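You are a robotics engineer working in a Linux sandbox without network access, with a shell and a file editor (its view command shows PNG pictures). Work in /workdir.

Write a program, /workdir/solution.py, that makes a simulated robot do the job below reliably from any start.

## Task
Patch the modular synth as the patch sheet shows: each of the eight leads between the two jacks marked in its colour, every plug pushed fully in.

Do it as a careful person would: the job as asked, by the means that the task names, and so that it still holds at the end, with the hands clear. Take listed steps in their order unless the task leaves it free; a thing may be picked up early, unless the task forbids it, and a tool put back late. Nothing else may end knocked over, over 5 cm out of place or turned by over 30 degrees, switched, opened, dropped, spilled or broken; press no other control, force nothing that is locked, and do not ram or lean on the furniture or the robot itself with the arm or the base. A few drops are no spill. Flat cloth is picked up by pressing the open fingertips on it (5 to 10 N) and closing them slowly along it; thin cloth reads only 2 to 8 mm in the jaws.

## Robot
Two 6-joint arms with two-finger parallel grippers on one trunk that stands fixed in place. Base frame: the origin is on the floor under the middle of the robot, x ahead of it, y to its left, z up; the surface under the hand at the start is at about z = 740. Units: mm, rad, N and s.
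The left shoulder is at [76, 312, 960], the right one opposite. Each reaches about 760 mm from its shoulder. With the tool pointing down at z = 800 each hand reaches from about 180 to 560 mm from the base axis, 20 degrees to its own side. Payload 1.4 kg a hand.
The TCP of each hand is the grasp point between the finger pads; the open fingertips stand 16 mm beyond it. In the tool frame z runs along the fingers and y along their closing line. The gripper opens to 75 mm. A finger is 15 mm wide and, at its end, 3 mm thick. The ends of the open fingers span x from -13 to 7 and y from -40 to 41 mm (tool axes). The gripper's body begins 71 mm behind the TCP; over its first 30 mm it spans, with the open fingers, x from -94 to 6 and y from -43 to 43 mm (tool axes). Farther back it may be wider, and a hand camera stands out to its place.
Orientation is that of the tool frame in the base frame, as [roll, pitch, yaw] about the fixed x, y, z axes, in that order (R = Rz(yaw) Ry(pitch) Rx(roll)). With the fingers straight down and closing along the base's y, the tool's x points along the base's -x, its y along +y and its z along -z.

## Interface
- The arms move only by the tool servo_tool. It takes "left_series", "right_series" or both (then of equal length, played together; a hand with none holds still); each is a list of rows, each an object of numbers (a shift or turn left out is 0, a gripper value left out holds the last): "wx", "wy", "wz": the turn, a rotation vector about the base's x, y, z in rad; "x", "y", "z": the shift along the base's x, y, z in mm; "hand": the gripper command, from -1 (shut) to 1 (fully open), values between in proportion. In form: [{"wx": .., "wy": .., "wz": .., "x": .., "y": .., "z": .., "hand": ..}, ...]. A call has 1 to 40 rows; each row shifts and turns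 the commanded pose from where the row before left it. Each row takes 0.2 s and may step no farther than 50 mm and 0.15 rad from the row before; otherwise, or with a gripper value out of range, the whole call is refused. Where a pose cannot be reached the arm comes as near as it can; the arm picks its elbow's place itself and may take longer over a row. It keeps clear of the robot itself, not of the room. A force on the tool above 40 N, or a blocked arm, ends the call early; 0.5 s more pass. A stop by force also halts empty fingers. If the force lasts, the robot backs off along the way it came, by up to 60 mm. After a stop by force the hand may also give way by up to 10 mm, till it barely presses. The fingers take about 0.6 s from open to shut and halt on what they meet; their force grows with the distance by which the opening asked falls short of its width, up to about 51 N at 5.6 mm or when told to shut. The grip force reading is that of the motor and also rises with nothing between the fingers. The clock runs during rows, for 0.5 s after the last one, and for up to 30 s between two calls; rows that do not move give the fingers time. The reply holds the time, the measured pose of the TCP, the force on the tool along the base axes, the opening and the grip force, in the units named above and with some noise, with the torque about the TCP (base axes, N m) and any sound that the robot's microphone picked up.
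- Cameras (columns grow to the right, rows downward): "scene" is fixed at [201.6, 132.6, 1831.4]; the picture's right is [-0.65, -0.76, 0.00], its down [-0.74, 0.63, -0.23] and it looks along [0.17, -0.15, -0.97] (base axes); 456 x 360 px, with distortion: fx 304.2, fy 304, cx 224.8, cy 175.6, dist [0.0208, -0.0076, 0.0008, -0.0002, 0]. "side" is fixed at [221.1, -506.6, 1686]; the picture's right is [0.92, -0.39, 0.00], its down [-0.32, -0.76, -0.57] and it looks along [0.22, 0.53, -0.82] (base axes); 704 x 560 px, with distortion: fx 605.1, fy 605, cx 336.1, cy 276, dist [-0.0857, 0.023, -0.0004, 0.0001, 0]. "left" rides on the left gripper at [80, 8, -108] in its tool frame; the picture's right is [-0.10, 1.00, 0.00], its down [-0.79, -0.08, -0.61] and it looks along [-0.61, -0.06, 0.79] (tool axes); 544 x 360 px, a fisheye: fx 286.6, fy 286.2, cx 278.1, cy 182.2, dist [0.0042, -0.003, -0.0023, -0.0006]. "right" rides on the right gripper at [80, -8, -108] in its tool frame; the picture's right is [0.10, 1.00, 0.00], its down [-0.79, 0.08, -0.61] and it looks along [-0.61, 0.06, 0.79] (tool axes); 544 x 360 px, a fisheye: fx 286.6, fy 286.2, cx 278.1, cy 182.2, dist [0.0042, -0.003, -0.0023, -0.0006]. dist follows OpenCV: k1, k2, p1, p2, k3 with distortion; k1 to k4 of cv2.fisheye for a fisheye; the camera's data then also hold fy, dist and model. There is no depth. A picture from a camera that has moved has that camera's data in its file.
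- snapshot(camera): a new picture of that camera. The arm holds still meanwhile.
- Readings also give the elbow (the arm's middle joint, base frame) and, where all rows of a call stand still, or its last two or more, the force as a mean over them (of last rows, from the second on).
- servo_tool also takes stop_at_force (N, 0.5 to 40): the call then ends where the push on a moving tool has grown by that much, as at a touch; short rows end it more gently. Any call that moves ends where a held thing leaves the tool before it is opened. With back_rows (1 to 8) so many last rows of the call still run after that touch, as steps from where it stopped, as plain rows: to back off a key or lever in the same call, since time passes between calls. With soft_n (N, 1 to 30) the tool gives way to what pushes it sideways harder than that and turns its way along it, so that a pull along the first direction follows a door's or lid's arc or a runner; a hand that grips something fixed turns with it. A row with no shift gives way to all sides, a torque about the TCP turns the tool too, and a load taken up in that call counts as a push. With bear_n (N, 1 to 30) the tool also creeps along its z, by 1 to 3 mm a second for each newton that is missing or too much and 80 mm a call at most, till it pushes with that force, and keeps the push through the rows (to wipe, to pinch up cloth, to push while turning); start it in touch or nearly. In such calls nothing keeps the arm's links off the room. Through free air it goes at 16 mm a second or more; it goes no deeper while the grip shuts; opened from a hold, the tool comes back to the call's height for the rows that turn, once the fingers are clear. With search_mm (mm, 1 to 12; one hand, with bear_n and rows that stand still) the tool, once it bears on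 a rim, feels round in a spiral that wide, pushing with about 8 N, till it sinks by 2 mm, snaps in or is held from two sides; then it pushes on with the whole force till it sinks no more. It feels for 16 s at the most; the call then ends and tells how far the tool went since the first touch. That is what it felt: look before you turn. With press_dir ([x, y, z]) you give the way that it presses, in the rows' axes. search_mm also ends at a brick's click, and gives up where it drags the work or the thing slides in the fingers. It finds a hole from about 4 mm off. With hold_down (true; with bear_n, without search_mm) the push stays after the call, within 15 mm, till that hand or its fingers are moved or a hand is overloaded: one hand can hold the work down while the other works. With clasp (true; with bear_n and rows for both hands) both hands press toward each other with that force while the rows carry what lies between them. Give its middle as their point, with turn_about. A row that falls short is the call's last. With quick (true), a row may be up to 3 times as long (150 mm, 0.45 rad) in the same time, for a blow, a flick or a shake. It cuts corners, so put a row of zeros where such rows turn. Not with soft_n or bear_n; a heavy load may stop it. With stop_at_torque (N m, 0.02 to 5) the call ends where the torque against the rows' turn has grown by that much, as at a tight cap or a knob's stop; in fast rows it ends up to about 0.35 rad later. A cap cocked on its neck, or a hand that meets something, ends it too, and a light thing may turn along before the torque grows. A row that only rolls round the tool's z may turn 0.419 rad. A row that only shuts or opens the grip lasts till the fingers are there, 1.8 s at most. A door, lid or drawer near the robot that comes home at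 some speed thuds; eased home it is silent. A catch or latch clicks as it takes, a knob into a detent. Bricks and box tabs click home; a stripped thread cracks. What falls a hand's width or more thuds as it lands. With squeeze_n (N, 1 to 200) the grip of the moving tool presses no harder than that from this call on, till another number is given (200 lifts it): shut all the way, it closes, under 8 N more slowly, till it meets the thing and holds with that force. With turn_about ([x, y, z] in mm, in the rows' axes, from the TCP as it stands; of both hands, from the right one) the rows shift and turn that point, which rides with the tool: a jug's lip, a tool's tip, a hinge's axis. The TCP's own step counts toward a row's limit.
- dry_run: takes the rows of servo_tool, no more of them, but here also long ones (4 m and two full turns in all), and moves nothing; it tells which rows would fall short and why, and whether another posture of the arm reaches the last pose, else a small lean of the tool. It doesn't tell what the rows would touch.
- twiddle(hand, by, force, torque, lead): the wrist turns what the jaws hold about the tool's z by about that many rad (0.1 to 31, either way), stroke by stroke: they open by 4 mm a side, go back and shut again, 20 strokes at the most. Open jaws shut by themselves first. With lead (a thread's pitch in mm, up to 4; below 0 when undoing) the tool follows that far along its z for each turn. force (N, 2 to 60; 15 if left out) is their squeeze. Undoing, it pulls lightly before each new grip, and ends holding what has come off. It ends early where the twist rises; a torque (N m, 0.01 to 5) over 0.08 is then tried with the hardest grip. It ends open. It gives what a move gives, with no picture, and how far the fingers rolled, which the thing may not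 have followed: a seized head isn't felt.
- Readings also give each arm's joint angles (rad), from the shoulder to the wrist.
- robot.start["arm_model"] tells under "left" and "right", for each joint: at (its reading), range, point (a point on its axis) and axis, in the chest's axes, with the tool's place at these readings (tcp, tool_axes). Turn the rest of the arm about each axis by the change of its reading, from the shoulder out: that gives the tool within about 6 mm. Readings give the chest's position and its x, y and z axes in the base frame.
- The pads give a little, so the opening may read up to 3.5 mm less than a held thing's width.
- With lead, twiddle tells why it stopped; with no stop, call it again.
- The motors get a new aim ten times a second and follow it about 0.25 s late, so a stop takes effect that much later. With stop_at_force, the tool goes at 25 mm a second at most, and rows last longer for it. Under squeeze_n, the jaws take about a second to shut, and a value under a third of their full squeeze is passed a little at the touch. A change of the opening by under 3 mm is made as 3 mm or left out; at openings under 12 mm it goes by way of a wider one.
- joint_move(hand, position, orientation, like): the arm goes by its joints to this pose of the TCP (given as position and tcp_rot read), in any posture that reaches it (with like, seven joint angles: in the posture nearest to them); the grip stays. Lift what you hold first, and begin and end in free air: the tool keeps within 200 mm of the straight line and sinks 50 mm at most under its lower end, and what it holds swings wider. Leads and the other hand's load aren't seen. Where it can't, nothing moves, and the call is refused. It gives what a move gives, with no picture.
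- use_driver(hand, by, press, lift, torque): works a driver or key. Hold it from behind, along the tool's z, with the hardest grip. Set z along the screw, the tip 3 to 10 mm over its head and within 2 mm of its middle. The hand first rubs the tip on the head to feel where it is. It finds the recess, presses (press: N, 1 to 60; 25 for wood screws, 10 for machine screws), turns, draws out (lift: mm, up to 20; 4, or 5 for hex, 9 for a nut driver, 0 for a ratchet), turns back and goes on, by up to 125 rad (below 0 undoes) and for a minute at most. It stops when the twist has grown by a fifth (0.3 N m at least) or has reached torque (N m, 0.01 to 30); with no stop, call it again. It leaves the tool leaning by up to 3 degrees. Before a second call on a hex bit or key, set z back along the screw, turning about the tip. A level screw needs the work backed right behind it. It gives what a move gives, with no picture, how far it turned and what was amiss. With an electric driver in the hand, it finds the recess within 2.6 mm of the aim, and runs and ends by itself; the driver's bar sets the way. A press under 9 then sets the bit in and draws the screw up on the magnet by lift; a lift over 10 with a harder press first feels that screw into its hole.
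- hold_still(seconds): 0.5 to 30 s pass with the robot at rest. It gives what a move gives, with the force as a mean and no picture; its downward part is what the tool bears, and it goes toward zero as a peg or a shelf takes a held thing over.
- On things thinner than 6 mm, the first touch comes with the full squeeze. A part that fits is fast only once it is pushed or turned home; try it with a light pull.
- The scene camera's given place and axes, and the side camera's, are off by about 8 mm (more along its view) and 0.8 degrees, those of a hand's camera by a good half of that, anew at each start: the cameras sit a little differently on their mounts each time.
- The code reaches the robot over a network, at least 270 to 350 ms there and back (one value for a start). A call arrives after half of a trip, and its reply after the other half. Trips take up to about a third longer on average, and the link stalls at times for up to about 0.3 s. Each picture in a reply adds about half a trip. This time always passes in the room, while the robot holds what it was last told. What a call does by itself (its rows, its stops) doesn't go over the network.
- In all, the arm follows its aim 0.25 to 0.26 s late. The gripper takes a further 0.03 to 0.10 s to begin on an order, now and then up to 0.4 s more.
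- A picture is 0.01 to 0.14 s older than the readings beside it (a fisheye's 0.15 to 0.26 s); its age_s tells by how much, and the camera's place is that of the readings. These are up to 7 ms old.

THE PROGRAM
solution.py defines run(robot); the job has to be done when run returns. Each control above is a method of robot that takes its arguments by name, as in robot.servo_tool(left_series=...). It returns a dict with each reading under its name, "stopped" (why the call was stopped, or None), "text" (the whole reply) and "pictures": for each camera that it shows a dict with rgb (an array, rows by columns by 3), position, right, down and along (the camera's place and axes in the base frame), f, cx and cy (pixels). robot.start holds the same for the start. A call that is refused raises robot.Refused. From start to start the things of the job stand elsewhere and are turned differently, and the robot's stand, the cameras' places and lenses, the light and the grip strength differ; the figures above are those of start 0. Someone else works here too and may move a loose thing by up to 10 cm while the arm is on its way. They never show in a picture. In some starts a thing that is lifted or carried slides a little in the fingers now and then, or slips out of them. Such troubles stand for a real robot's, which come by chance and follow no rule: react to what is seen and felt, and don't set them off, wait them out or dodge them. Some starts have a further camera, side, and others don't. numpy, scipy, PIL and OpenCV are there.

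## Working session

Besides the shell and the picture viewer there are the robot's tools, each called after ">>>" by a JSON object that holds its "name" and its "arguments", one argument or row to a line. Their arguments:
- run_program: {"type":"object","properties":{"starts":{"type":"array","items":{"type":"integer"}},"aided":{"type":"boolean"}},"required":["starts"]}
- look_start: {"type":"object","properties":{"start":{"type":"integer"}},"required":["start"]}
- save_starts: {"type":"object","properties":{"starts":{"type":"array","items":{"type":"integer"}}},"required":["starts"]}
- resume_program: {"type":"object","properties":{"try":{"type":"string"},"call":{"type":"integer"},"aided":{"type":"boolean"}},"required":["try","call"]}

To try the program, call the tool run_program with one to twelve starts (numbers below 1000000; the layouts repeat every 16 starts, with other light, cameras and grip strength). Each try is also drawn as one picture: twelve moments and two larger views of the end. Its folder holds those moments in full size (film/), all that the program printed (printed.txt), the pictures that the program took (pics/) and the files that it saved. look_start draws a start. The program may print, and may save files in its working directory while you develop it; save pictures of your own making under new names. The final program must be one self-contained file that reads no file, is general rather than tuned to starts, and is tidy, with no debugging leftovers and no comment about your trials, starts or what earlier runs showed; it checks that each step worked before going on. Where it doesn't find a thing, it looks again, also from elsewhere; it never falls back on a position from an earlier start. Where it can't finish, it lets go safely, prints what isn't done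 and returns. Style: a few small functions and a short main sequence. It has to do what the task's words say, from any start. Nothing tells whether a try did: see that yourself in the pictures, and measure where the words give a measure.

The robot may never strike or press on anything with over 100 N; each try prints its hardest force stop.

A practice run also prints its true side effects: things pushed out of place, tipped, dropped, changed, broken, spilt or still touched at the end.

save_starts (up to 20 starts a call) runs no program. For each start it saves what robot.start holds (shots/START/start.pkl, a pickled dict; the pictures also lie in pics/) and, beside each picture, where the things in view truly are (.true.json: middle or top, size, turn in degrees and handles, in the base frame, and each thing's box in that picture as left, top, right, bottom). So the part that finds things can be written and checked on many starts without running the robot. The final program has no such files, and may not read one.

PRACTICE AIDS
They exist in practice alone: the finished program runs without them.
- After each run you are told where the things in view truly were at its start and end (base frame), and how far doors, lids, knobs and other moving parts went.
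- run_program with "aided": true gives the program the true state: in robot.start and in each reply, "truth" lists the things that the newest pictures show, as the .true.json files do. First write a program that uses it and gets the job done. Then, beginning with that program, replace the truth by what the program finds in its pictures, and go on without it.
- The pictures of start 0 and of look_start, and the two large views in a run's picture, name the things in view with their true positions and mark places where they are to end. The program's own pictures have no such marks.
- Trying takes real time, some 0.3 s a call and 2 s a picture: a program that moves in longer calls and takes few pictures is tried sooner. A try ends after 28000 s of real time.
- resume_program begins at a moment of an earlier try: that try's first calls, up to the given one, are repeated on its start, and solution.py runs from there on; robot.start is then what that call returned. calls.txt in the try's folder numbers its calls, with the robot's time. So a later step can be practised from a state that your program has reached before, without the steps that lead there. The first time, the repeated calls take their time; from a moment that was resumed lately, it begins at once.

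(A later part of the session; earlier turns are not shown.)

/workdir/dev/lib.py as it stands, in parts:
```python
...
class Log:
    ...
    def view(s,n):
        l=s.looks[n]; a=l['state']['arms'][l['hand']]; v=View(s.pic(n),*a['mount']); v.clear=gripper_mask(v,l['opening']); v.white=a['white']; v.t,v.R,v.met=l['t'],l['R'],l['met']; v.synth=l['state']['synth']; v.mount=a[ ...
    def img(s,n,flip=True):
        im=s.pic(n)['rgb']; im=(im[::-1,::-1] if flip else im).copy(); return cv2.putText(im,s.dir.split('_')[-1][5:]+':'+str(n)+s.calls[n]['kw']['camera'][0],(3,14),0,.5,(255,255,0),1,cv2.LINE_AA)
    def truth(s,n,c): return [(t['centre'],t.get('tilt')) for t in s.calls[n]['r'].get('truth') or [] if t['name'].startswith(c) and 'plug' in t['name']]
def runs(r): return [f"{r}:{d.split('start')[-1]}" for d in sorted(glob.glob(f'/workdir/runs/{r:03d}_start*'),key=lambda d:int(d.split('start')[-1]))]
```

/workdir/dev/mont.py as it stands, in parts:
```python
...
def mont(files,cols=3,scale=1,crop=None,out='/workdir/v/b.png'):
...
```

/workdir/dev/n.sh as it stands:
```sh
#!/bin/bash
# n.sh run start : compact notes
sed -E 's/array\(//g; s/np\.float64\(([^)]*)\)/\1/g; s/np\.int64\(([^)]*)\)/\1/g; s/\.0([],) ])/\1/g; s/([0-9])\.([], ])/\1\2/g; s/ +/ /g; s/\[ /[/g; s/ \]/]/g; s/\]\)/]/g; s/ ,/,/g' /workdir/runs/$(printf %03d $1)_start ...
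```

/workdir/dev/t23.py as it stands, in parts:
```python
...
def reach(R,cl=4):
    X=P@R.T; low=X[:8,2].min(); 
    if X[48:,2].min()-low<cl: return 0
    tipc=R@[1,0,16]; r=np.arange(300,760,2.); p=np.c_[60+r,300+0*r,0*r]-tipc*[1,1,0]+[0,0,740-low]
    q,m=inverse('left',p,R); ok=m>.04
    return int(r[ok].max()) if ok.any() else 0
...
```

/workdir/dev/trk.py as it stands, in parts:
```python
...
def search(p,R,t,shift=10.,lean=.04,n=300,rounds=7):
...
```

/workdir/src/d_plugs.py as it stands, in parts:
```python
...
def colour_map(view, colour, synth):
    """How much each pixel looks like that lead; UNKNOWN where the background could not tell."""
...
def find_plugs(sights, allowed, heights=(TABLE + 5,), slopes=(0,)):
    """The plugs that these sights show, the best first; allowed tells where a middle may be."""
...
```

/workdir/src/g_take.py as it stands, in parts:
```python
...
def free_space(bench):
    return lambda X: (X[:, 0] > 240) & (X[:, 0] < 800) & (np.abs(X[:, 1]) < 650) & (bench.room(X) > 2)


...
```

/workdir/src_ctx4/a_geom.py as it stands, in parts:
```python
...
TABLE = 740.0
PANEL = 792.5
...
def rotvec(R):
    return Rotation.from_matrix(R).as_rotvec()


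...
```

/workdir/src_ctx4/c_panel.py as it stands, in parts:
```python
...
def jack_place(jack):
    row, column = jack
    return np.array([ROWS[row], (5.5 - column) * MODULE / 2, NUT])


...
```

View /workdir/start0/pics/000_side.png

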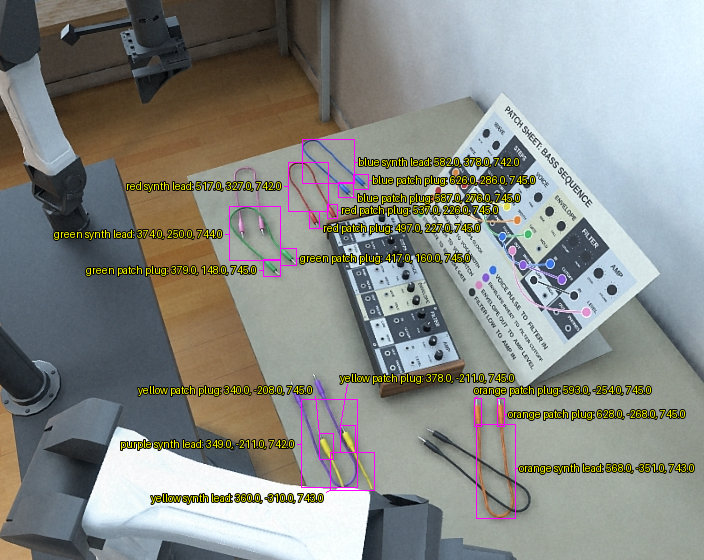

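```bash
cd /workdir; ls runs | tail -8; ls runs/021_start0 | head -20; cat dev/lib.py dev/s.sh dev/seg.sh dev/pv.py dev/ins.py; nproc; free -g
```

```text
018_start3
018_start6
019_start0
020_start0
021_start0
021_start1
021_start2
021_start3
calls.txt
film
film.png
log.pk
notes.txt
pics
printed.txt
solution.py
import glob,pickle,sys
for f in sorted(glob.glob('/workdir/src/[a-y]_*.py')): exec(compile(open(f).read(),f,'exec'))
np.set_printoptions(precision=2,suppress=True,linewidth=200)
from mont import mont,snaps,rundir
def start(s): return pickle.load(open(f'/workdir/shots/{s}/start.pkl','rb'))
def given(p):
    u,_,v=np.linalg.svd(np.array([p['right'],p['down'],p['along']],float).T); return np.array(p['position'],float),u@v
def rpose(st,h): return np.array(st[h+'_position']),Rotation.from_euler('xyz',st[h+'_tcp_rot']).as_matrix()
def draw(im,uv,s,col=(255,0,0),r=1):
    for u in np.asarray(uv).reshape(-1,2):
        if np.abs(u).max()<5000: cv2.circle(im,tuple(((u+.5)*s*16-8).astype(int)),int(r*16),col,-1,cv2.LINE_AA,4)
    return im
def big(rgb,s): return cv2.resize(np.clip(rgb,0,255).astype(np.uint8),None,fx=s,fy=s,interpolation=cv2.INTER_CUBIC)
class Log:
    def __init__(s,r):
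        s.dir=rundir(r); s.calls={}; s.looks={}; s.recs=[]
        with open(s.dir+'/log.pk','rb') as f:
            while True:
                try: k,n,kw=pickle.load(f)
                except Exception: break
                if k=='start': s.start=kw['r']
                elif k=='call': s.calls[n]=kw
                elif k=='look': s.looks[n]=kw
                else: s.recs.append((k,n,kw))
        s.snaps=[n for n,c in s.calls.items() if c['name']=='snapshot']
    def pic(s,n):
        c=s.calls[n]; p=c['r']['pictures'][c['kw']['camera']]; return dict(p,rgb=cv2.imdecode(p['rgb'],1))
    def view(s,n):
        l=s.looks[n]; a=l['state']['arms'][l['hand']]; v=View(s.pic(n),*a['mount']); v.clear=gripper_mask(v,l['opening']); v.white=a['white']; v.t,v.R,v.met=l['t'],l['R'],l['met']; v.synth=l['state']['synth']; v.mount=a['mount']; return v
    def img(s,n,flip=True):
        im=s.pic(n)['rgb']; im=(im[::-1,::-1] if flip else im).copy(); return cv2.putText(im,s.dir.split('_')[-1][5:]+':'+str(n)+s.calls[n]['kw']['camera'][0],(3,14),0,.5,(255,255,0),1,cv2.LINE_AA)
    def truth(s,n,c): return [(t['centre'],t.get('tilt')) for t in s.calls[n]['r'].get('truth') or [] if t['name'].startswith(c) and 'plug' in t['name']]
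def runs(r): return [f"{r}:{d.split('start')[-1]}" for d in sorted(glob.glob(f'/workdir/runs/{r:03d}_start*'),key=lambda d:int(d.split('start')[-1]))]
#!/bin/bash
# s.sh run start : main events only
/workdir/dev/n.sh $1 $2 | grep -E "take |DONE|SETBACK|STOP|relocate|end real|Error|File|heard [^s]" | sed -E 's/^\[([0-9]+) [0-9]+s\]/\1/; s/SETBACK/!!/; s/DONE [a-z]+ \(.*\) /ok /; s/take //; s/\(([01]), ([0-9]+)\)/\1.\2/; s/ True//' | cut -c1-110 | tr '\n' ';' ; echo
#!/bin/bash
# seg.sh run start from to [grep]
/workdir/dev/n.sh $1 $2 | awk -v a=$3 -v b=$4 '{n=substr($1,2)+0; if(n>=a&&n<=b) print}' | sed -E 's/^\[([0-9]+) [0-9]+s\]/\1/; s/(\.[0-9])[0-9]/\1/g' | grep -E "${5:-.}" | cut -c1-170
from lib import *
# pv.py run:start n,n,n [cols] [scale] : logged pictures ; n@x/y/z/r crops round a point
L=Log(sys.argv[1]); ims=[]; sc=float(sys.argv[3]) if len(sys.argv)>3 and 0 else 1
for w in sys.argv[2].split(','):
    n=int(w); n=min(L.snaps,key=lambda m:abs(m-n)); im=L.img(n)
    if len(sys.argv)>5:
        x0,y0,x1,y1=map(int,sys.argv[5].split(',')); im=cv2.putText(im[y0:y1,x0:x1].copy(),str(n),(2,10),0,.35,(255,255,0))
    ims.append(im)
mont(ims,int(sys.argv[3]) if len(sys.argv)>3 else 3,float(sys.argv[4]) if len(sys.argv)>4 else 1)
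import sys,re,subprocess,glob
run=int(sys.argv[1])
for d in sorted(glob.glob(f'/workdir/runs/{run:03d}_start*'),key=lambda d:int(d.split('start')[-1])):
    s=d.split('start')[-1]
    if len(sys.argv)>2 and s not in sys.argv[2:]: continue
    T=subprocess.run(['/workdir/dev/n.sh',str(run),s],capture_output=True,text=True).stdout.split('\n')
    cur=None
    for l in T:
        m=re.match(r'\[(\d+) \d+s\] (\w+) ?(.*)',l)
        if not m: continue
        n,k,r=m.groups()
        if k=='take': cur=dict(n=n,what=r.replace('(','').replace(')','').replace(', ','.').replace('left','L').replace('right','R'),pecks=0,push=0,p2=0,up=0,last='')
        if cur is None: continue
        if k=='opening': cur['op']=r.split()[0]; cur['sl']=float(re.search(r'slant (\S+)',r).group(1))
        if k=='plan': cur['lean']=float(re.search(r'lean (\S+)',r).group(1))
        if k=='held': cur['held']=r.split()[:3]; cur['met']=[min(map(int,re.findall(r'\d+',x))) for x in re.findall(r'\[(.*?)\]',r)]
        if k=='side': cur['side']=r.split()[:3]
        if k=='push' and cur['last']=='hover': cur['pecks']+=1
        if k=='push':
            cur['p2' if cur['up'] else 'push']+=1; cur['felt']=r.split('felt')[1].split(']')[0].split()[-1]
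        if k=='upright': cur['up']=r
        cur['last']=k
        if k in('DONE','SETBACK'):
            if 'held' in cur: print(s,cur['n'],cur['what'],cur['op'],'sl%.0f>%.0f'%(cur['sl'],cur['lean']),'H',*cur['held'],*cur['met'],'S',*cur.get('side',[]),'pk',cur['pecks'],'up',cur['up'],cur['p2'],'F',cur.get('felt'),r.split()[-1])
            cur=None
2
               total        used        free      shared  buff/cache   available
Mem:               3           0           3           0           0           3
Swap:              0           0           0
```

```bash
cd /workdir; for s in 0 1 2 3; do dev/s.sh 21 $s; echo; done; python dev/ins.py 21
```

```text
36 red left 1.2;100 ok;105 red left 0.1;162 ok;165 yellow right 1.4;221 ok;226 yellow left 0.2;287 ok;290 orange right 1.5;355 ok;360 orange left 0.0;490 !! orange the hole was not found;499 orange left 0.0;559 ok;562 green left 1.6;622 ok;649 green right 0.3;711 ok;714 blue left 1.8;775 ok;780 blue right 0.5;844 ok;847 purple right 1.9;916 ok;921 purple right 0.7;933 !! purple the plug was missed;939 purple right 0.7;950 !! purple the plug was missed;956 !! purple no plug can be reached;958 relocate black right;977 relocate black left;1000 relocate black left;1025 relocate black left;1046 pink right 1.11;1051 !! pink the plug is no longer there;1054 pink right 1.11;1059 !! pink the plug is no longer there;1062 pink right 1.11;1067 !! pink the plug is no longer there;1070 pink left 1.11;1074 !! pink the plug is no longer there;1076 end real 2968.48;

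36 red left 1.2;102 ok;107 red right 0.1;158 ok False;161 yellow right 1.4;221 ok;226 yellow left 0.2;316 ok;319 orange right 1.5;395 ok;400 relocate orange right;421 relocate orange left;443 relocate orange left;463 green left 1.6;560 ok;565 green left 0.3;691 ok;694 relocate blue left;717 blue left 1.8;746 !! blue the plug cannot be brought to the jack as it is held;753 relocate blue right;795 relocate blue left;819 purple right 1.9;986 ok;991 purple right 0.7;1117 !! purple the hole was not found;1126 purple right 0.7;1187 ok;1190 black right 1.10;1249 ok;1276 black right 0.8;1287 !! black the plug was missed;1293 black right 0.8;1303 !! black the plug was missed;1309 black right 0.8;1478 ok;1481 pink left 1.11;1605 ok;1610 pink right 0.6;1635 !! pink the plug or the panel is not to be seen;1644 pink right 0.6;1784 !! pink the hole was not found;1793 pink left 0.6;1819 !! pink the plug or the panel is not to be seen;1826 end real 4372.61;

36 red left 1.2;101 ok;106 !! red no plug can be reached;131 !! red no plug can be reached;135 !! red no plug can be reached;137 yellow right 1.4;204 ok;209 yellow right 0.2;309 STOP stopped in row 3 (right hand): the force on the tool passed its limit at 40 N (the readings are from ;311 ok;336 orange right 1.5;395 ok;422 relocate orange left;464 orange left 0.0;540 STOP stopped in row 3 (left hand): the held thing left the tool; the commanded pose is now the measured on;570 ok False;573 green left 1.6;632 ok;637 green right 0.3;647 !! green the plug was missed;653 green left 0.3;665 !! green the plug was missed;669 green left 0.3;681 !! green the plug was missed;684 relocate blue left;690 !! blue the plug is no longer there;693 relocate blue left;699 !! blue the plug is no longer there;702 relocate blue left;723 relocate blue right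;765 purple right 1.9;824 ok;829 purple right 0.7;890 ok;893 black right 1.10;953 ok;980 black right 0.8;1042 ok;1045 pink left 1.11;1049 !! pink the plug is no longer there;1051 relocate pink left;1055 !! pink the plug is no longer there;1057 relocate pink left;1061 !! pink the plug is no longer there;1063 pink right 1.11;1068 !! pink the plug is no longer there;1071 end real 2727.12;

36 red left 1.2;95 ok;100 !! red no plug can be reached;104 !! red no plug can be reached;108 !! red no plug can be reached;111 yellow right 1.4;172 ok;177 yellow left 0.2;240 ok;243 orange right 1.5;303 ok;308 orange left 0.0;392 ok False;395 green left 1.6;456 ok;461 green left 0.3;524 ok;527 relocate blue left;546 blue right 1.8;656 ok False;661 blue left 0.5;673 STOP stopped in row 1 (left hand): the force on the tool passed its limit at 42 N (the readings are from a;673 !! blue the plug was missed;680 blue left 0.5;802 ok;805 relocate purple left;828 relocate purple right;850 purple right 1.9;854 !! purple the plug is no longer there;856 purple right 1.9;866 !! purple the plug was missed;868 black right 1.10;934 ok;979 !! black the lead was not found;1023 !! black the lead was not found;1067 !! black the lead was not found;1107 !! pink the lead was not found;1147 !! pink the lead was not found;1170 relocate pink left;1174 !! pink the plug is no longer there;1196 pink left 1.11;1200 !! pink the plug is no longer there;1202 end real 3087.23;

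0 36 red L 1.2 8.3 sl53>54 H -0.5 0.5 0.59 201 147 S 3 1.5 0.55 pk 1 up 20.0 5 F 21.7 True
0 105 red L 0.1 8.5 sl47>49 H -0.2 0.5 0.49 227 119 S 4 1.5 0.48 pk 1 up 20.0 4 F 16.3 True
0 165 yellow R 1.4 8.1 sl52>52 H -2.7 -1 0.55 106 220 S 5.75 0 0.44 pk 1 up 26.0 2 F 7.6 True
0 226 yellow L 0.2 8.5 sl47>55 H -1.1 0.4 0.35 215 140 S -3 7.5 0.46 pk 1 up 20.0 6 F 26.6 True
0 290 orange R 1.5 8.7 sl52>51 H -2 -0.2 0.73 98 215 S 2.25 -1.5 0.42 pk 1 up 20.0 7 F 26.3 True
0 360 orange L 0.0 8.5 sl56>56 H -1 0.4 0.44 191 100 S 0.25 6 0.57 pk 7 up 0 0 F 12.3 found
0 499 orange L 0.0 8.5 sl47>50 H -3.3 0.5 0.52 206 107 S 5.25 3 0.72 pk 1 up 20.0 4 F 16.7 True
0 562 green L 1.6 8.3 sl56>53 H -2 0.5 0.55 137 199 S 4.75 3 0.51 pk 1 up 20.0 5 F 23.1 True
0 649 green R 0.3 8.5 sl47>49 H -0.6 -0.2 0.27 0 209 S -1.25 1.5 0.3 pk 1 up 26.0 4 F 18.3 True
0 714 blue L 1.8 8.5 sl52>52 H 0.4 0.4 0.54 90 199 S 2 0 0.52 pk 1 up 26.0 5 F 19.2 True
0 780 blue R 0.5 8.3 sl53>54 H -0.1 -0.1 0.5 129 205 S -4.5 1.5 0.27 pk 1 up 20.0 4 F 11.2 True
0 847 purple R 1.9 8.3 sl52>54 H -0.2 -0.4 0.63 159 158 S 3.5 4.5 0.32 pk 1 up 20.0 7 F 26 True
1 36 red L 1.2 8.5 sl52>52 H 1.2 0.3 0.56 205 156 S 3.25 0 0.56 pk 1 up 20.0 4 F 15.5 True
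1 107 red R 0.1 8.5 sl46>46 H 0.7 1.4 0.41 82 214 S 4 0 0.06 pk 1 up 26.0 0 F 2.7 False
1 161 yellow R 1.4 8.5 sl55>54 H -0.9 -0.7 0.55 0 212 S 3.5 3 0.32 pk 1 up 20.0 4 F 17.6 True
1 226 yellow L 0.2 8.5 sl56>54 H -0.9 0.4 0.36 216 171 S 0 0 0.62 pk 1 up 20.0 13 F 14.2 True
1 319 orange R 1.5 8.5 sl53>53 H -1.9 -0.6 0.63 0 221 S 4.25 0 0.5 pk 1 up 20.0 9 F 32 True
1 463 green L 1.6 8.5 sl56>53 H -1.2 0.6 0.3 121 204 S 3 1.5 0.44 pk 1 up 26.0 12 F 14.4 True
1 565 green L 0.3 8.5 sl60>53 H 1.2 -1.4 0.28 203 161 S 3 -3 0.48 pk 5 up 20.0 6 F 23.9 True
1 717 blue L 1.8 8.5 sl55>55 H -6.6 0.4 0.41 0 195 S -8.75 0 0.15 pk 0 up 0 0 F None held
1 819 purple R 1.9 8.5 sl56>54 H -1.2 -0.6 0.59 153 0 S 8 1.5 0.03 pk 7 up 20.0 5 F 16.7 True
1 991 purple R 0.7 8.5 sl47>47 H -0.8 -0.1 0.44 179 104 S 7 0 0.02 pk 7 up 0 0 F 15 found
1 1126 purple R 0.7 8.5 sl47>51 H -0 -0.8 0.47 183 214 S -0.25 4.5 0.39 pk 1 up 20.0 4 F 17.1 True
1 1190 black R 1.10 8.5 sl56>53 H -1.3 -0.6 0.67 141 95 S 4.75 -3 0.42 pk 1 up 20.0 4 F 15.5 True
1 1309 black R 0.8 7.8 sl53>53 H -1.3 -0.9 0.57 173 207 S 4.5 -3 0.24 pk 7 up 20.0 4 F 13.4 True
1 1481 pink L 1.11 8.5 sl52>52 H 1.5 0.5 0.16 0 157 S 2 3 0.22 pk 4 up 44.0 4 F 12.5 True
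1 1610 pink R 0.6 8.5 sl47>47 H 0.1 -0.3 0.35 0 96 S pk 0 up 0 0 F None seen
1 1644 pink R 0.6 7.8 sl60>54 H -0.1 -0.8 0.4 96 204 S 6.75 -1.5 0.19 pk 7 up 0 0 F 10.5 found
1 1793 pink L 0.6 8.5 sl47>47 H -3.7 -1.5 0.12 130 189 S pk 0 up 0 0 F None seen
2 36 red L 1.2 8.2 sl56>54 H 0.5 0.5 0.68 169 149 S 4 0 0.37 pk 1 up 20.0 4 F 15.7 True
2 137 yellow R 1.4 8.6 sl55>54 H -1.7 -0.6 0.56 113 220 S 3.5 4.5 0.46 pk 1 up 26.0 7 F 24.4 True
2 209 yellow R 0.2 8 sl50>53 H -2.1 -0.2 0.52 82 221 S -2 7.5 0.49 pk 3 up 26.0 9 F 30.4 True
2 336 orange R 1.5 8.5 sl55>55 H -0.7 -0.4 0.57 117 204 S 3.75 1.5 0.52 pk 1 up 20.0 4 F 15 True
2 464 orange L 0.0 7.9 sl47>54 H -2 0.3 0.39 204 98 S -2.75 7.5 0.34 pk 4 up 20.0 0 F 2.1 False
2 573 green L 1.6 8.4 sl55>53 H -0.7 0.6 0.62 123 188 S 3.75 0 0.38 pk 1 up 20.0 4 F 16.7 True
2 765 purple R 1.9 8.2 sl52>54 H -0.7 -0.3 0.57 163 150 S 3 1.5 0.47 pk 1 up 20.0 4 F 14.9 True
2 829 purple R 0.7 8.5 sl50>50 H 0.9 -0.2 0.45 175 195 S 0 0 0.58 pk 1 up 20.0 6 F 25.8 True
2 893 black R 1.10 8.2 sl60>55 H -0.5 -0.6 0.63 157 132 S 4.25 -1.5 0.57 pk 1 up 20.0 4 F 18.4 True
2 980 black R 0.8 8.2 sl47>49 H 0.6 0.2 0.6 178 182 S -4.25 1.5 0.41 pk 1 up 20.0 3 F 8.2 True
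3 36 red L 1.2 8.6 sl56>54 H -0.5 0.6 0.57 199 168 S 4.25 0 0.63 pk 1 up 20.0 5 F 18.3 True
3 111 yellow R 1.4 8.6 sl59>54 H 0.5 -0.2 0.64 76 218 S 5.5 -3 0.28 pk 1 up 32.0 3 F 13 True
3 177 yellow L 0.2 8.4 sl49>48 H -0.6 0.3 0.51 217 167 S 3.25 -1.5 0.57 pk 1 up 20.0 5 F 20.1 True
3 243 orange R 1.5 8.6 sl56>54 H -0.2 -0.2 0.63 121 219 S 3 0 0.45 pk 1 up 26.0 3 F 8.4 True
3 308 orange L 0.0 8.4 sl53>53 H -2.1 0.1 0.59 191 111 S -0.5 0 0.71 pk 1 up 20.0 10 F 32.9 False
3 395 green L 1.6 8.6 sl56>53 H -2.1 0.6 0.61 130 202 S 4.5 1.5 0.43 pk 1 up 20.0 4 F 14.9 True
3 461 green L 0.3 8.6 sl53>54 H -0.5 0.4 0.46 191 164 S -0.5 1.5 0.6 pk 1 up 20.0 5 F 16.8 True
3 546 blue R 1.8 8.6 sl59>56 H 6.4 -0.3 0.57 163 167 S 0 3 0.41 pk 1 up 20.0 19 F 33.2 False
3 680 blue L 0.5 8.4 sl56>54 H 0.9 0.6 0.51 170 182 S 4.75 -1.5 0.24 pk 3 up 20.0 13 F 8.1 True
3 868 black R 1.10 7.6 sl53>53 H -1.9 0.3 0.72 176 136 S 8.5 0 0.53 pk 1 up 20.0 6 F 19.2 True
```

View /workdir/runs/021_start1/film.png

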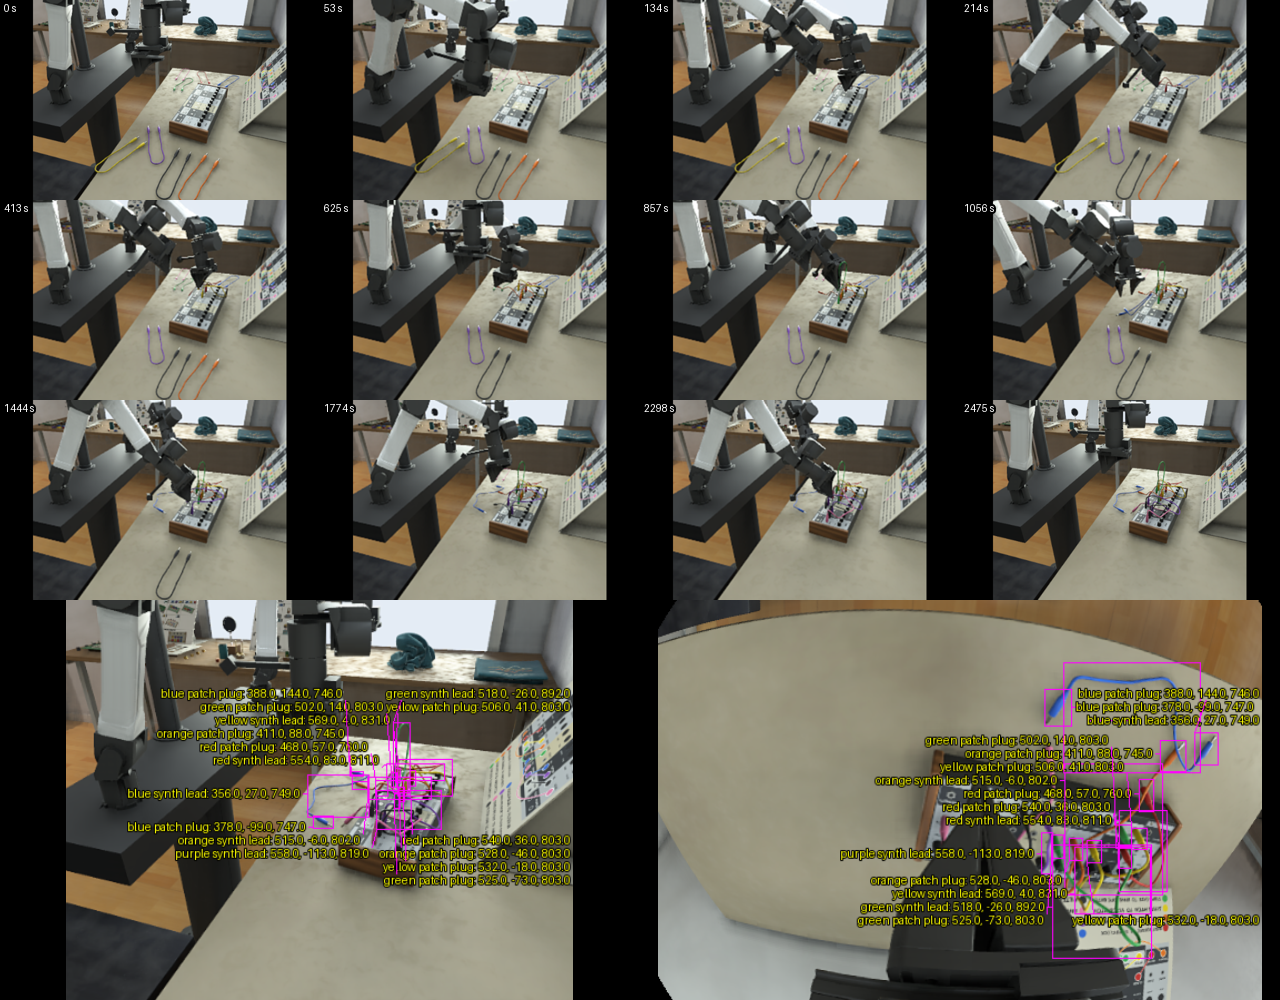

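```bash
cd /workdir/dev; cat > t40.py <<'E'
from lib import *
import collections,re
H=collections.Counter(); T=collections.Counter()
for r in runs(21):
    L=Log(r)
    for n,c in L.calls.items():
        h=c['r'].get('heard')
        if h: H[(c['name'],str(h))]+=1
        t=c['r'].get('text','')
        m=re.search(r'(would meet[^.;]*|robot.s body[^.;]*|out of reach[^.;]{0,40})',t)
        if m: T[m.group(1)[:60]]+=1
        if 'body' in t and c['name']=='servo_tool':
            h=[k for k in c['kw'] if k.endswith('series')][0].split('_')[0]
            print(r,n,h,c['r'][h+'_position'],np.round(c['r'][h+'_tcp_rot'],2))
print(H);print(T)
E
python t40.py | tail -32; for s in 0 1 2 3; do ./n.sh 21 $s | grep -E "\] found" | sed -E 's/array//g; s/np.float64//g; s/\[([0-9]+) [0-9]+s\] found/\1/; s/\. / /g; s/  +/ /g' | awk -F'\\[\\(\\[' '{print $1}' | cut -c1-120 | grep -v "), ((" | sed "s/^/$s /" | grep -v '\[\]'; done | head -70
```

```text
21:0 1048 right [269.6, -73.0, 867.2] [ 3.1  -0.58 -0.12]
21:0 1050 right [270.4, -73.6, 866.4] [ 3.09 -0.58 -0.11]
21:0 1056 right [258.0, -59.5, 878.1] [ 3.1  -0.66 -0.  ]
21:0 1058 right [258.0, -59.4, 876.7] [ 3.09 -0.66  0.  ]
21:0 1064 right [259.6, -67.2, 872.0] [ 3.1  -0.63 -0.22]
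21:0 1066 right [259.8, -66.4, 871.8] [ 3.09 -0.63 -0.22]
21:0 1071 left [257.5, -68.2, 870.8] [-3.14 -0.59 -0.01]
21:0 1073 left [257.8, -68.5, 868.9] [-3.13 -0.6  -0.01]
21:2 1046 left [260.6, 72.8, 875.9] [-3.06 -0.65  0.01]
21:2 1048 left [260.7, 72.5, 876.2] [-3.06 -0.65  0.  ]
21:2 1052 left [262.1, 65.4, 859.7] [-3.07 -0.48  0.  ]
21:2 1054 left [263.2, 66.8, 859.2] [-3.06 -0.48  0.  ]
21:2 1058 left [260.3, -24.1, 864.7] [-3.06 -0.52  0.03]
21:2 1060 left [261.0, -23.3, 864.1] [-3.06 -0.53  0.03]
21:2 1065 right [278.1, 80.5, 861.0] [ 3.09 -0.6  -0.1 ]
21:2 1067 right [280.8, 82.8, 862.6] [ 3.1  -0.61 -0.11]
21:3 1171 left [258.9, -43.0, 872.8] [-3.1  -0.61 -0.03]
21:3 1173 left [258.8, -43.5, 872.5] [-3.09 -0.61 -0.03]
21:3 1197 left [261.9, 62.1, 878.6] [-3.08 -0.67 -0.  ]
21:3 1199 left [261.7, 62.6, 877.3] [-3.08 -0.67 -0.01]
Counter({('servo_tool', 'snap'): 39})
Counter({'out of reach, approached as far as the arm can: row ': 76})
0 36 red 
0 105 red 
0 165 yellow 
0 226 yellow 
0 290 orange 
0 360 orange 
0 499 orange 
0 562 green 
0 649 green 
0 714 blue 
0 780 blue 
0 847 purple 
0 921 purple 
0 939 purple 
0 956 purple 
0 958 black 
0 977 black 
0 1000 black 
0 1025 black 
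0 1046 pink 
0 1054 pink 
0 1062 pink 
0 1070 pink 
1 36 red 
1 107 red 
1 161 yellow 
1 226 yellow 
1 319 orange 
1 400 orange 
1 421 orange 
1 443 orange 
1 463 green 
1 565 green 
1 694 blue 
1 717 blue 
1 753 blue 
1 795 blue 
1 819 purple 
1 991 purple 
1 1126 purple 
1 1190 black 
1 1276 black 
1 1293 black 
1 1309 black 
1 1481 pink 
1 1610 pink 
1 1644 pink 
1 1793 pink 
2 36 red 
2 106 red 
2 131 red 
2 135 red 
2 137 yellow 
2 209 yellow 
2 336 orange 
2 422 orange 
2 464 orange 
2 573 green 
2 637 green 
2 653 green 
2 669 green 
2 684 blue 
2 693 blue 
2 702 blue 
2 723 blue 
2 765 purple 
2 829 purple 
2 893 black 
2 980 black 
2 1045 pink 
```

```bash
cd /workdir/dev; cat > t41.py <<'E'
from lib import *
import re,subprocess
out=[]
for r in runs(21):
    L=Log(r); s=r.split(':')[1]
    for l in open(L.dir+'/notes.txt'):
        m=re.match(r'\[(\d+) \d+s\] found (\w+) (.*)',l)
        if not m: continue
        n=int(m.group(1)); c=m.group(2)
        st=L.looks[n]['state']
        if c not in st['plugged'].values(): continue
        f=re.findall(r'\(array\(\[(.*?)\]\), (-?\d+), (-?\d+), ([\d.]+)\)',m.group(3))
        j=[k for k,v in st['plugged'].items() if v==c][0]
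        sy=st['synth']
        for p,h,sl,sc in f[:1]:
            p=np.array(p.split(','),float); Y=(p-sy[0])@sy[1]; yaw=np.degrees(rotvec(sy[1])[2])
            tr=[np.round((np.array(t[0])-sy[0])@sy[1]-[-65,jack_place(j)[1],TABLE-PANEL]).astype(int).tolist()+[t[1]] for t in L.truth(n,c)]
            tr=[t for t in tr if abs(t[1])>4 or abs(t[2]-63)>5]
            print(s,n,c,j,np.round(Y-[-65,jack_place(j)[1],TABLE-PANEL]).astype(int),'h',round(int(h)-yaw),'sl',sl,sc,tr)
E
python t41.py
```

```text
0 105 red (1, 2) [-39 -30  19] h -152 sl 48 0.88 [[-40, -30, 18, 43]]
0 226 yellow (1, 4) [-41 -24  27] h -150 sl 56 0.7 [[-41, -25, 24, 48]]
0 360 orange (1, 5) [-23  -9  38] h -152 sl 41 0.6 [[-22, -11, 35, 58]]
0 499 orange (1, 5) [-45 106  20] h -167 sl 51 0.79 [[-44, 105, 19, 37]]
0 649 green (1, 6) [-53  12  19] h 179 sl 42 0.73 [[-54, 12, 16, 47]]
0 780 blue (1, 8) [-53 -76  14] h -155 sl 36 0.93 [[-55, -76, 14, 54]]
0 921 purple (1, 9) [44 -8 74] h 53 sl 72 0.63 []
0 939 purple (1, 9) [43 -9 78] h 109 sl 88 0.59 []
0 956 purple (1, 9) [53 -2 65] h 47 sl 59 0.64 []
1 107 red (1, 2) [-19 -84   4] h -66 sl 31 0.61 [[-23, -93, 5, 90]]
1 226 yellow (1, 4) [-70   0  12] h -161 sl 34 0.75 [[-72, 0, 13, 60]]
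1 400 orange (1, 5) [-21  -1  38] h -172 sl 37 0.68 [[-23, 2, 36, 61]]
1 421 orange (1, 5) [-95 119   4] h 169 sl -5 0.68 [[-100, 120, 7, 98]]
1 443 orange (1, 5) [-81 119   7] h 164 sl 3 0.75 [[-84, 120, 5, 90]]
1 565 green (1, 6) [-37  18  22] h 159 sl 42 0.64 [[-38, 20, 18, 41]]
1 991 purple (1, 9) [-58  25  16] h -163 sl 41 0.8 []
1 1126 purple (1, 9) [-54  29  18] h 179 sl 47 0.77 []
1 1276 black (1, 10) [-52 126  14] h 138 sl 30 0.58 []
1 1293 black (1, 10) [-47 130  15] h 136 sl 30 0.58 []
1 1309 black (1, 10) [-39 137  15] h 126 sl 33 0.51 []
1 1610 pink (1, 11) [-62  46  15] h 166 sl 38 0.9 []
1 1644 pink (1, 11) [-48  91  18] h 175 sl 33 0.9 []
1 1793 pink (1, 11) [-54 117  19] h 185 sl 51 0.94 []
2 106 red (1, 2) [52  1 65] h -27 sl 78 0.58 [[-22, -47, 34, 58]]
2 131 red (1, 2) [57  3 63] h -143 sl 65 0.59 [[-22, -47, 34, 58]]
2 135 red (1, 2) [56  3 62] h 9 sl 86 0.68 [[-22, -47, 34, 58]]
2 209 yellow (1, 4) [-46  32  13] h 121 sl 29 0.85 [[-46, 32, 12, 62]]
2 422 orange (1, 5) [-22 -17  35] h -165 sl 29 0.7 [[-22, -18, 34, 57]]
2 464 orange (1, 5) [-49  91  13] h 116 sl 36 0.81 [[-49, 91, 12, 61]]
2 637 green (1, 6) [-46  48   8] h 132 sl 61 0.56 [[-57, 41, 15, 51]]
2 653 green (1, 6) [-45  43   3] h 166 sl 47 0.84 [[-57, 41, 15, 51]]
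2 669 green (1, 6) [-42  43  -2] h 164 sl 47 0.86 [[-57, 41, 15, 51]]
2 829 purple (1, 9) [-48  17  16] h 159 sl 41 0.81 []
2 980 black (1, 10) [-50 104  14] h 132 sl 41 0.53 []
3 100 red (1, 2) [61  1 62] h -172 sl 32 0.58 [[-45, -121, 14, 56]]
3 104 red (1, 2) [53  0 66] h 162 sl 80 0.75 [[-45, -121, 14, 56]]
3 108 red (1, 2) [57  0 62] h 5 sl 81 0.73 [[-45, -121, 14, 56]]
3 177 yellow (1, 4) [-61 -23  15] h -151 sl 31 0.86 [[-62, -25, 13, 57]]
3 308 orange (1, 5) [-75  29  13] h 157 sl 29 0.84 [[-76, 28, 12, 61]]
3 461 green (1, 6) [-40   1  24] h -173 sl 43 0.78 [[-43, 0, 22, 47]]
3 661 blue (1, 8) [-96  60   4] h -148 sl 35 0.51 [[-122, 35, 6, 77], [56, -1, 72, 4]]
3 680 blue (1, 8) [-123   40    8] h -146 sl 11 0.78 [[-124, 37, 6, 77], [56, -1, 72, 4]]
```

```bash
cd /workdir/dev; cat > t42.py <<'E'
from lib import *
class B(Bench):
    def __init__(s,st): s.synth,s.sheet,s.patch,s.plugged=st['synth'],st['sheet'],st['patch'],st['plugged']
ims=[]
for r in runs(21):
    L=Log(r)
    ns=[n for n in L.looks if L.looks[n]['caller']=='survey_leads'][:8]
    for c in ('pink','black'):
        res=[]
        for n in ns:
            v=L.view(n); b=B(L.looks[n]['state']); m=colour_map(v,c,v.synth)
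            P=find_plugs([(v,m)],free_space(b))
            res+=[(n,p.middle[:2].round().astype(int).tolist(),round(float(p.score),2)) for p in P]
        print(r,c,res)
    for n in ns[:2]:
        v=L.view(n); m=colour_map(v,'pink',v.synth)
        if r in('21:0','21:2'): ims+=[L.img(n),np.dstack([np.clip((m+.3)*255,0,255).astype(np.uint8)[::-1,::-1]]*3)]
mont(ims,4,0.75)
E
python t42.py
```

```text
21:0 pink [(18, [393, 254], 0.92), (18, [354, 262], 0.65), (20, [355, 261], 0.95), (20, [394, 252], 0.89), (22, [422, 403], 0.56), (22, [394, 253], 0.52), (27, [349, 263], 0.52)]
21:0 black [(18, [272, -59], 0.6), (20, [267, 84], 0.57), (20, [271, 54], 0.51), (27, [516, -271], 0.78), (27, [495, -279], 0.78), (31, [496, -276], 0.8), (31, [517, -268], 0.78), (33, [598, -400], 0.58), (33, [558, -335], 0.51)]
21:1 pink [(18, [353, 230], 0.98), (18, [393, 230], 0.95), (20, [358, 233], 0.97), (20, [397, 232], 0.88), (22, [284, -12], 0.52), (27, [395, 239], 0.53), (27, [355, 240], 0.52)]
21:1 black [(18, [257, -46], 0.55), (18, [261, -433], 0.55), (20, [275, 61], 0.55), (27, [498, -324], 0.68), (27, [537, -329], 0.68), (29, [271, -412], 0.65), (31, [538, -330], 0.76), (31, [498, -324], 0.73), (33, [541, -327], 0.74)]
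21:2 pink [(18, [412, 303], 0.99), (18, [246, -196], 0.58), (20, [414, 299], 0.98), (20, [374, 302], 0.98), (22, [413, 300], 0.99)]
21:2 black [(18, [266, -64], 0.65), (20, [268, 86], 0.58), (27, [490, -273], 0.77), (27, [531, -276], 0.72), (29, [495, -271], 0.62), (31, [495, -271], 0.82), (31, [535, -273], 0.81), (33, [535, -274], 0.8)]
21:3 pink [(18, [386, 300], 0.95), (18, [420, 280], 0.92), (20, [386, 297], 0.96), (20, [419, 278], 0.95), (22, [419, 278], 0.97), (27, [380, 304], 0.59), (27, [415, 284], 0.59)]
21:3 black [(18, [268, -22], 0.59), (27, [505, -230], 0.73), (27, [542, -227], 0.72), (29, [509, -230], 0.78), (29, [545, -227], 0.67), (31, [509, -230], 0.84), (31, [546, -227], 0.84), (33, [546, -228], 0.82)]
```

View /workdir/v/b.png

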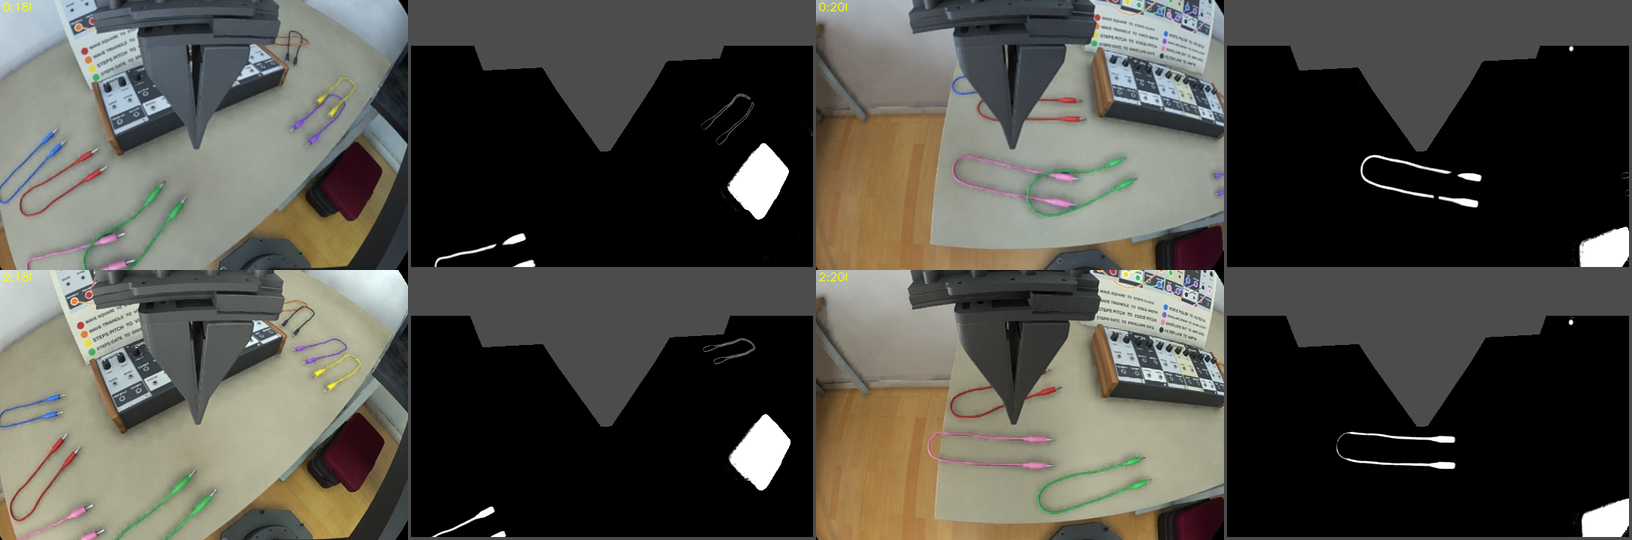

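```bash
cd /workdir/dev; ./seg.sh 21 0 1044 1054 found; ./seg.sh 21 2 1040 1052 found;  ./seg.sh 21 3 1068 1200 found; cat > t43.py <<'E'
from lib import *
ims=[]
for r,n in (('21:0',1046),('21:2',1045),('21:3',1070)):
    L=Log(r); n=min(L.snaps,key=lambda m:abs(m-n)); ims.append(L.img(n))
    for m in (36,300,600,900,n):
        m=min(L.looks,key=lambda k:abs(k-m)); print(r,m,{k:v[:2].round() for k,v in L.looks[m]['state']['seen'].items() if k in('pink','black')})
mont(ims,3,1)
E
python t43.py
```

```text
1046 found pink [([264, -77, 747], -8, 9, 0.5)] []
1054 found pink [([265, -67, 752], -1, -1, 0.5)] []
1045 found pink [([280, 82, 742], 5, -9, 0.6), ([280, -19, 749], 19, -12, 0.5)] []
1051 found pink [([280, 73, 742], 3, -11, 0.5)] []
1070 found pink [] []
1090 found pink [] []
1107 SETBACK pink the lead was not found
1110 found pink [] []
1130 found pink [] []
1147 SETBACK pink the lead was not found
1150 found pink [] []
1170 found pink [([280, -38, 752], 3, -15, 0.5)] []
1176 found pink [] []
1196 found pink [([280, -34, 751], 2, -16, 0.5), ([277, 71, 740], 5, -8, 0.5)] []
21:0 36 {'pink': array([374., 257.]), 'black': array([ 506., -272.])}
21:0 300 {'pink': array([374., 257.]), 'black': array([ 506., -272.])}
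21:0 599 {'pink': array([374., 257.]), 'black': array([ 506., -272.])}
21:0 900 {'pink': array([375., 257.]), 'black': array([ 559., -274.])}
21:0 1046 {'pink': array([375., 257.]), 'black': array([413., -80.])}
21:2 36 {'pink': array([394., 300.]), 'black': array([ 515., -272.])}
21:2 300 {'pink': array([394., 301.]), 'black': array([ 515., -273.])}
21:2 600 {'pink': array([395., 300.]), 'black': array([ 576., -290.])}
21:2 899 {'pink': array([399., 302.]), 'black': array([ 569., -294.])}
21:2 1045 {'pink': array([399., 302.]), 'black': array([348., -22.])}
21:3 36 {'pink': array([403., 287.]), 'black': array([ 527., -229.])}
21:3 297 {'pink': array([403., 287.]), 'black': array([ 527., -229.])}
21:3 599 {'pink': array([403., 287.]), 'black': array([ 527., -229.])}
21:3 900 {'pink': array([403., 287.]), 'black': array([393., -49.])}
21:3 1070 {'pink': array([400., 278.]), 'black': array([342., -16.])}
```

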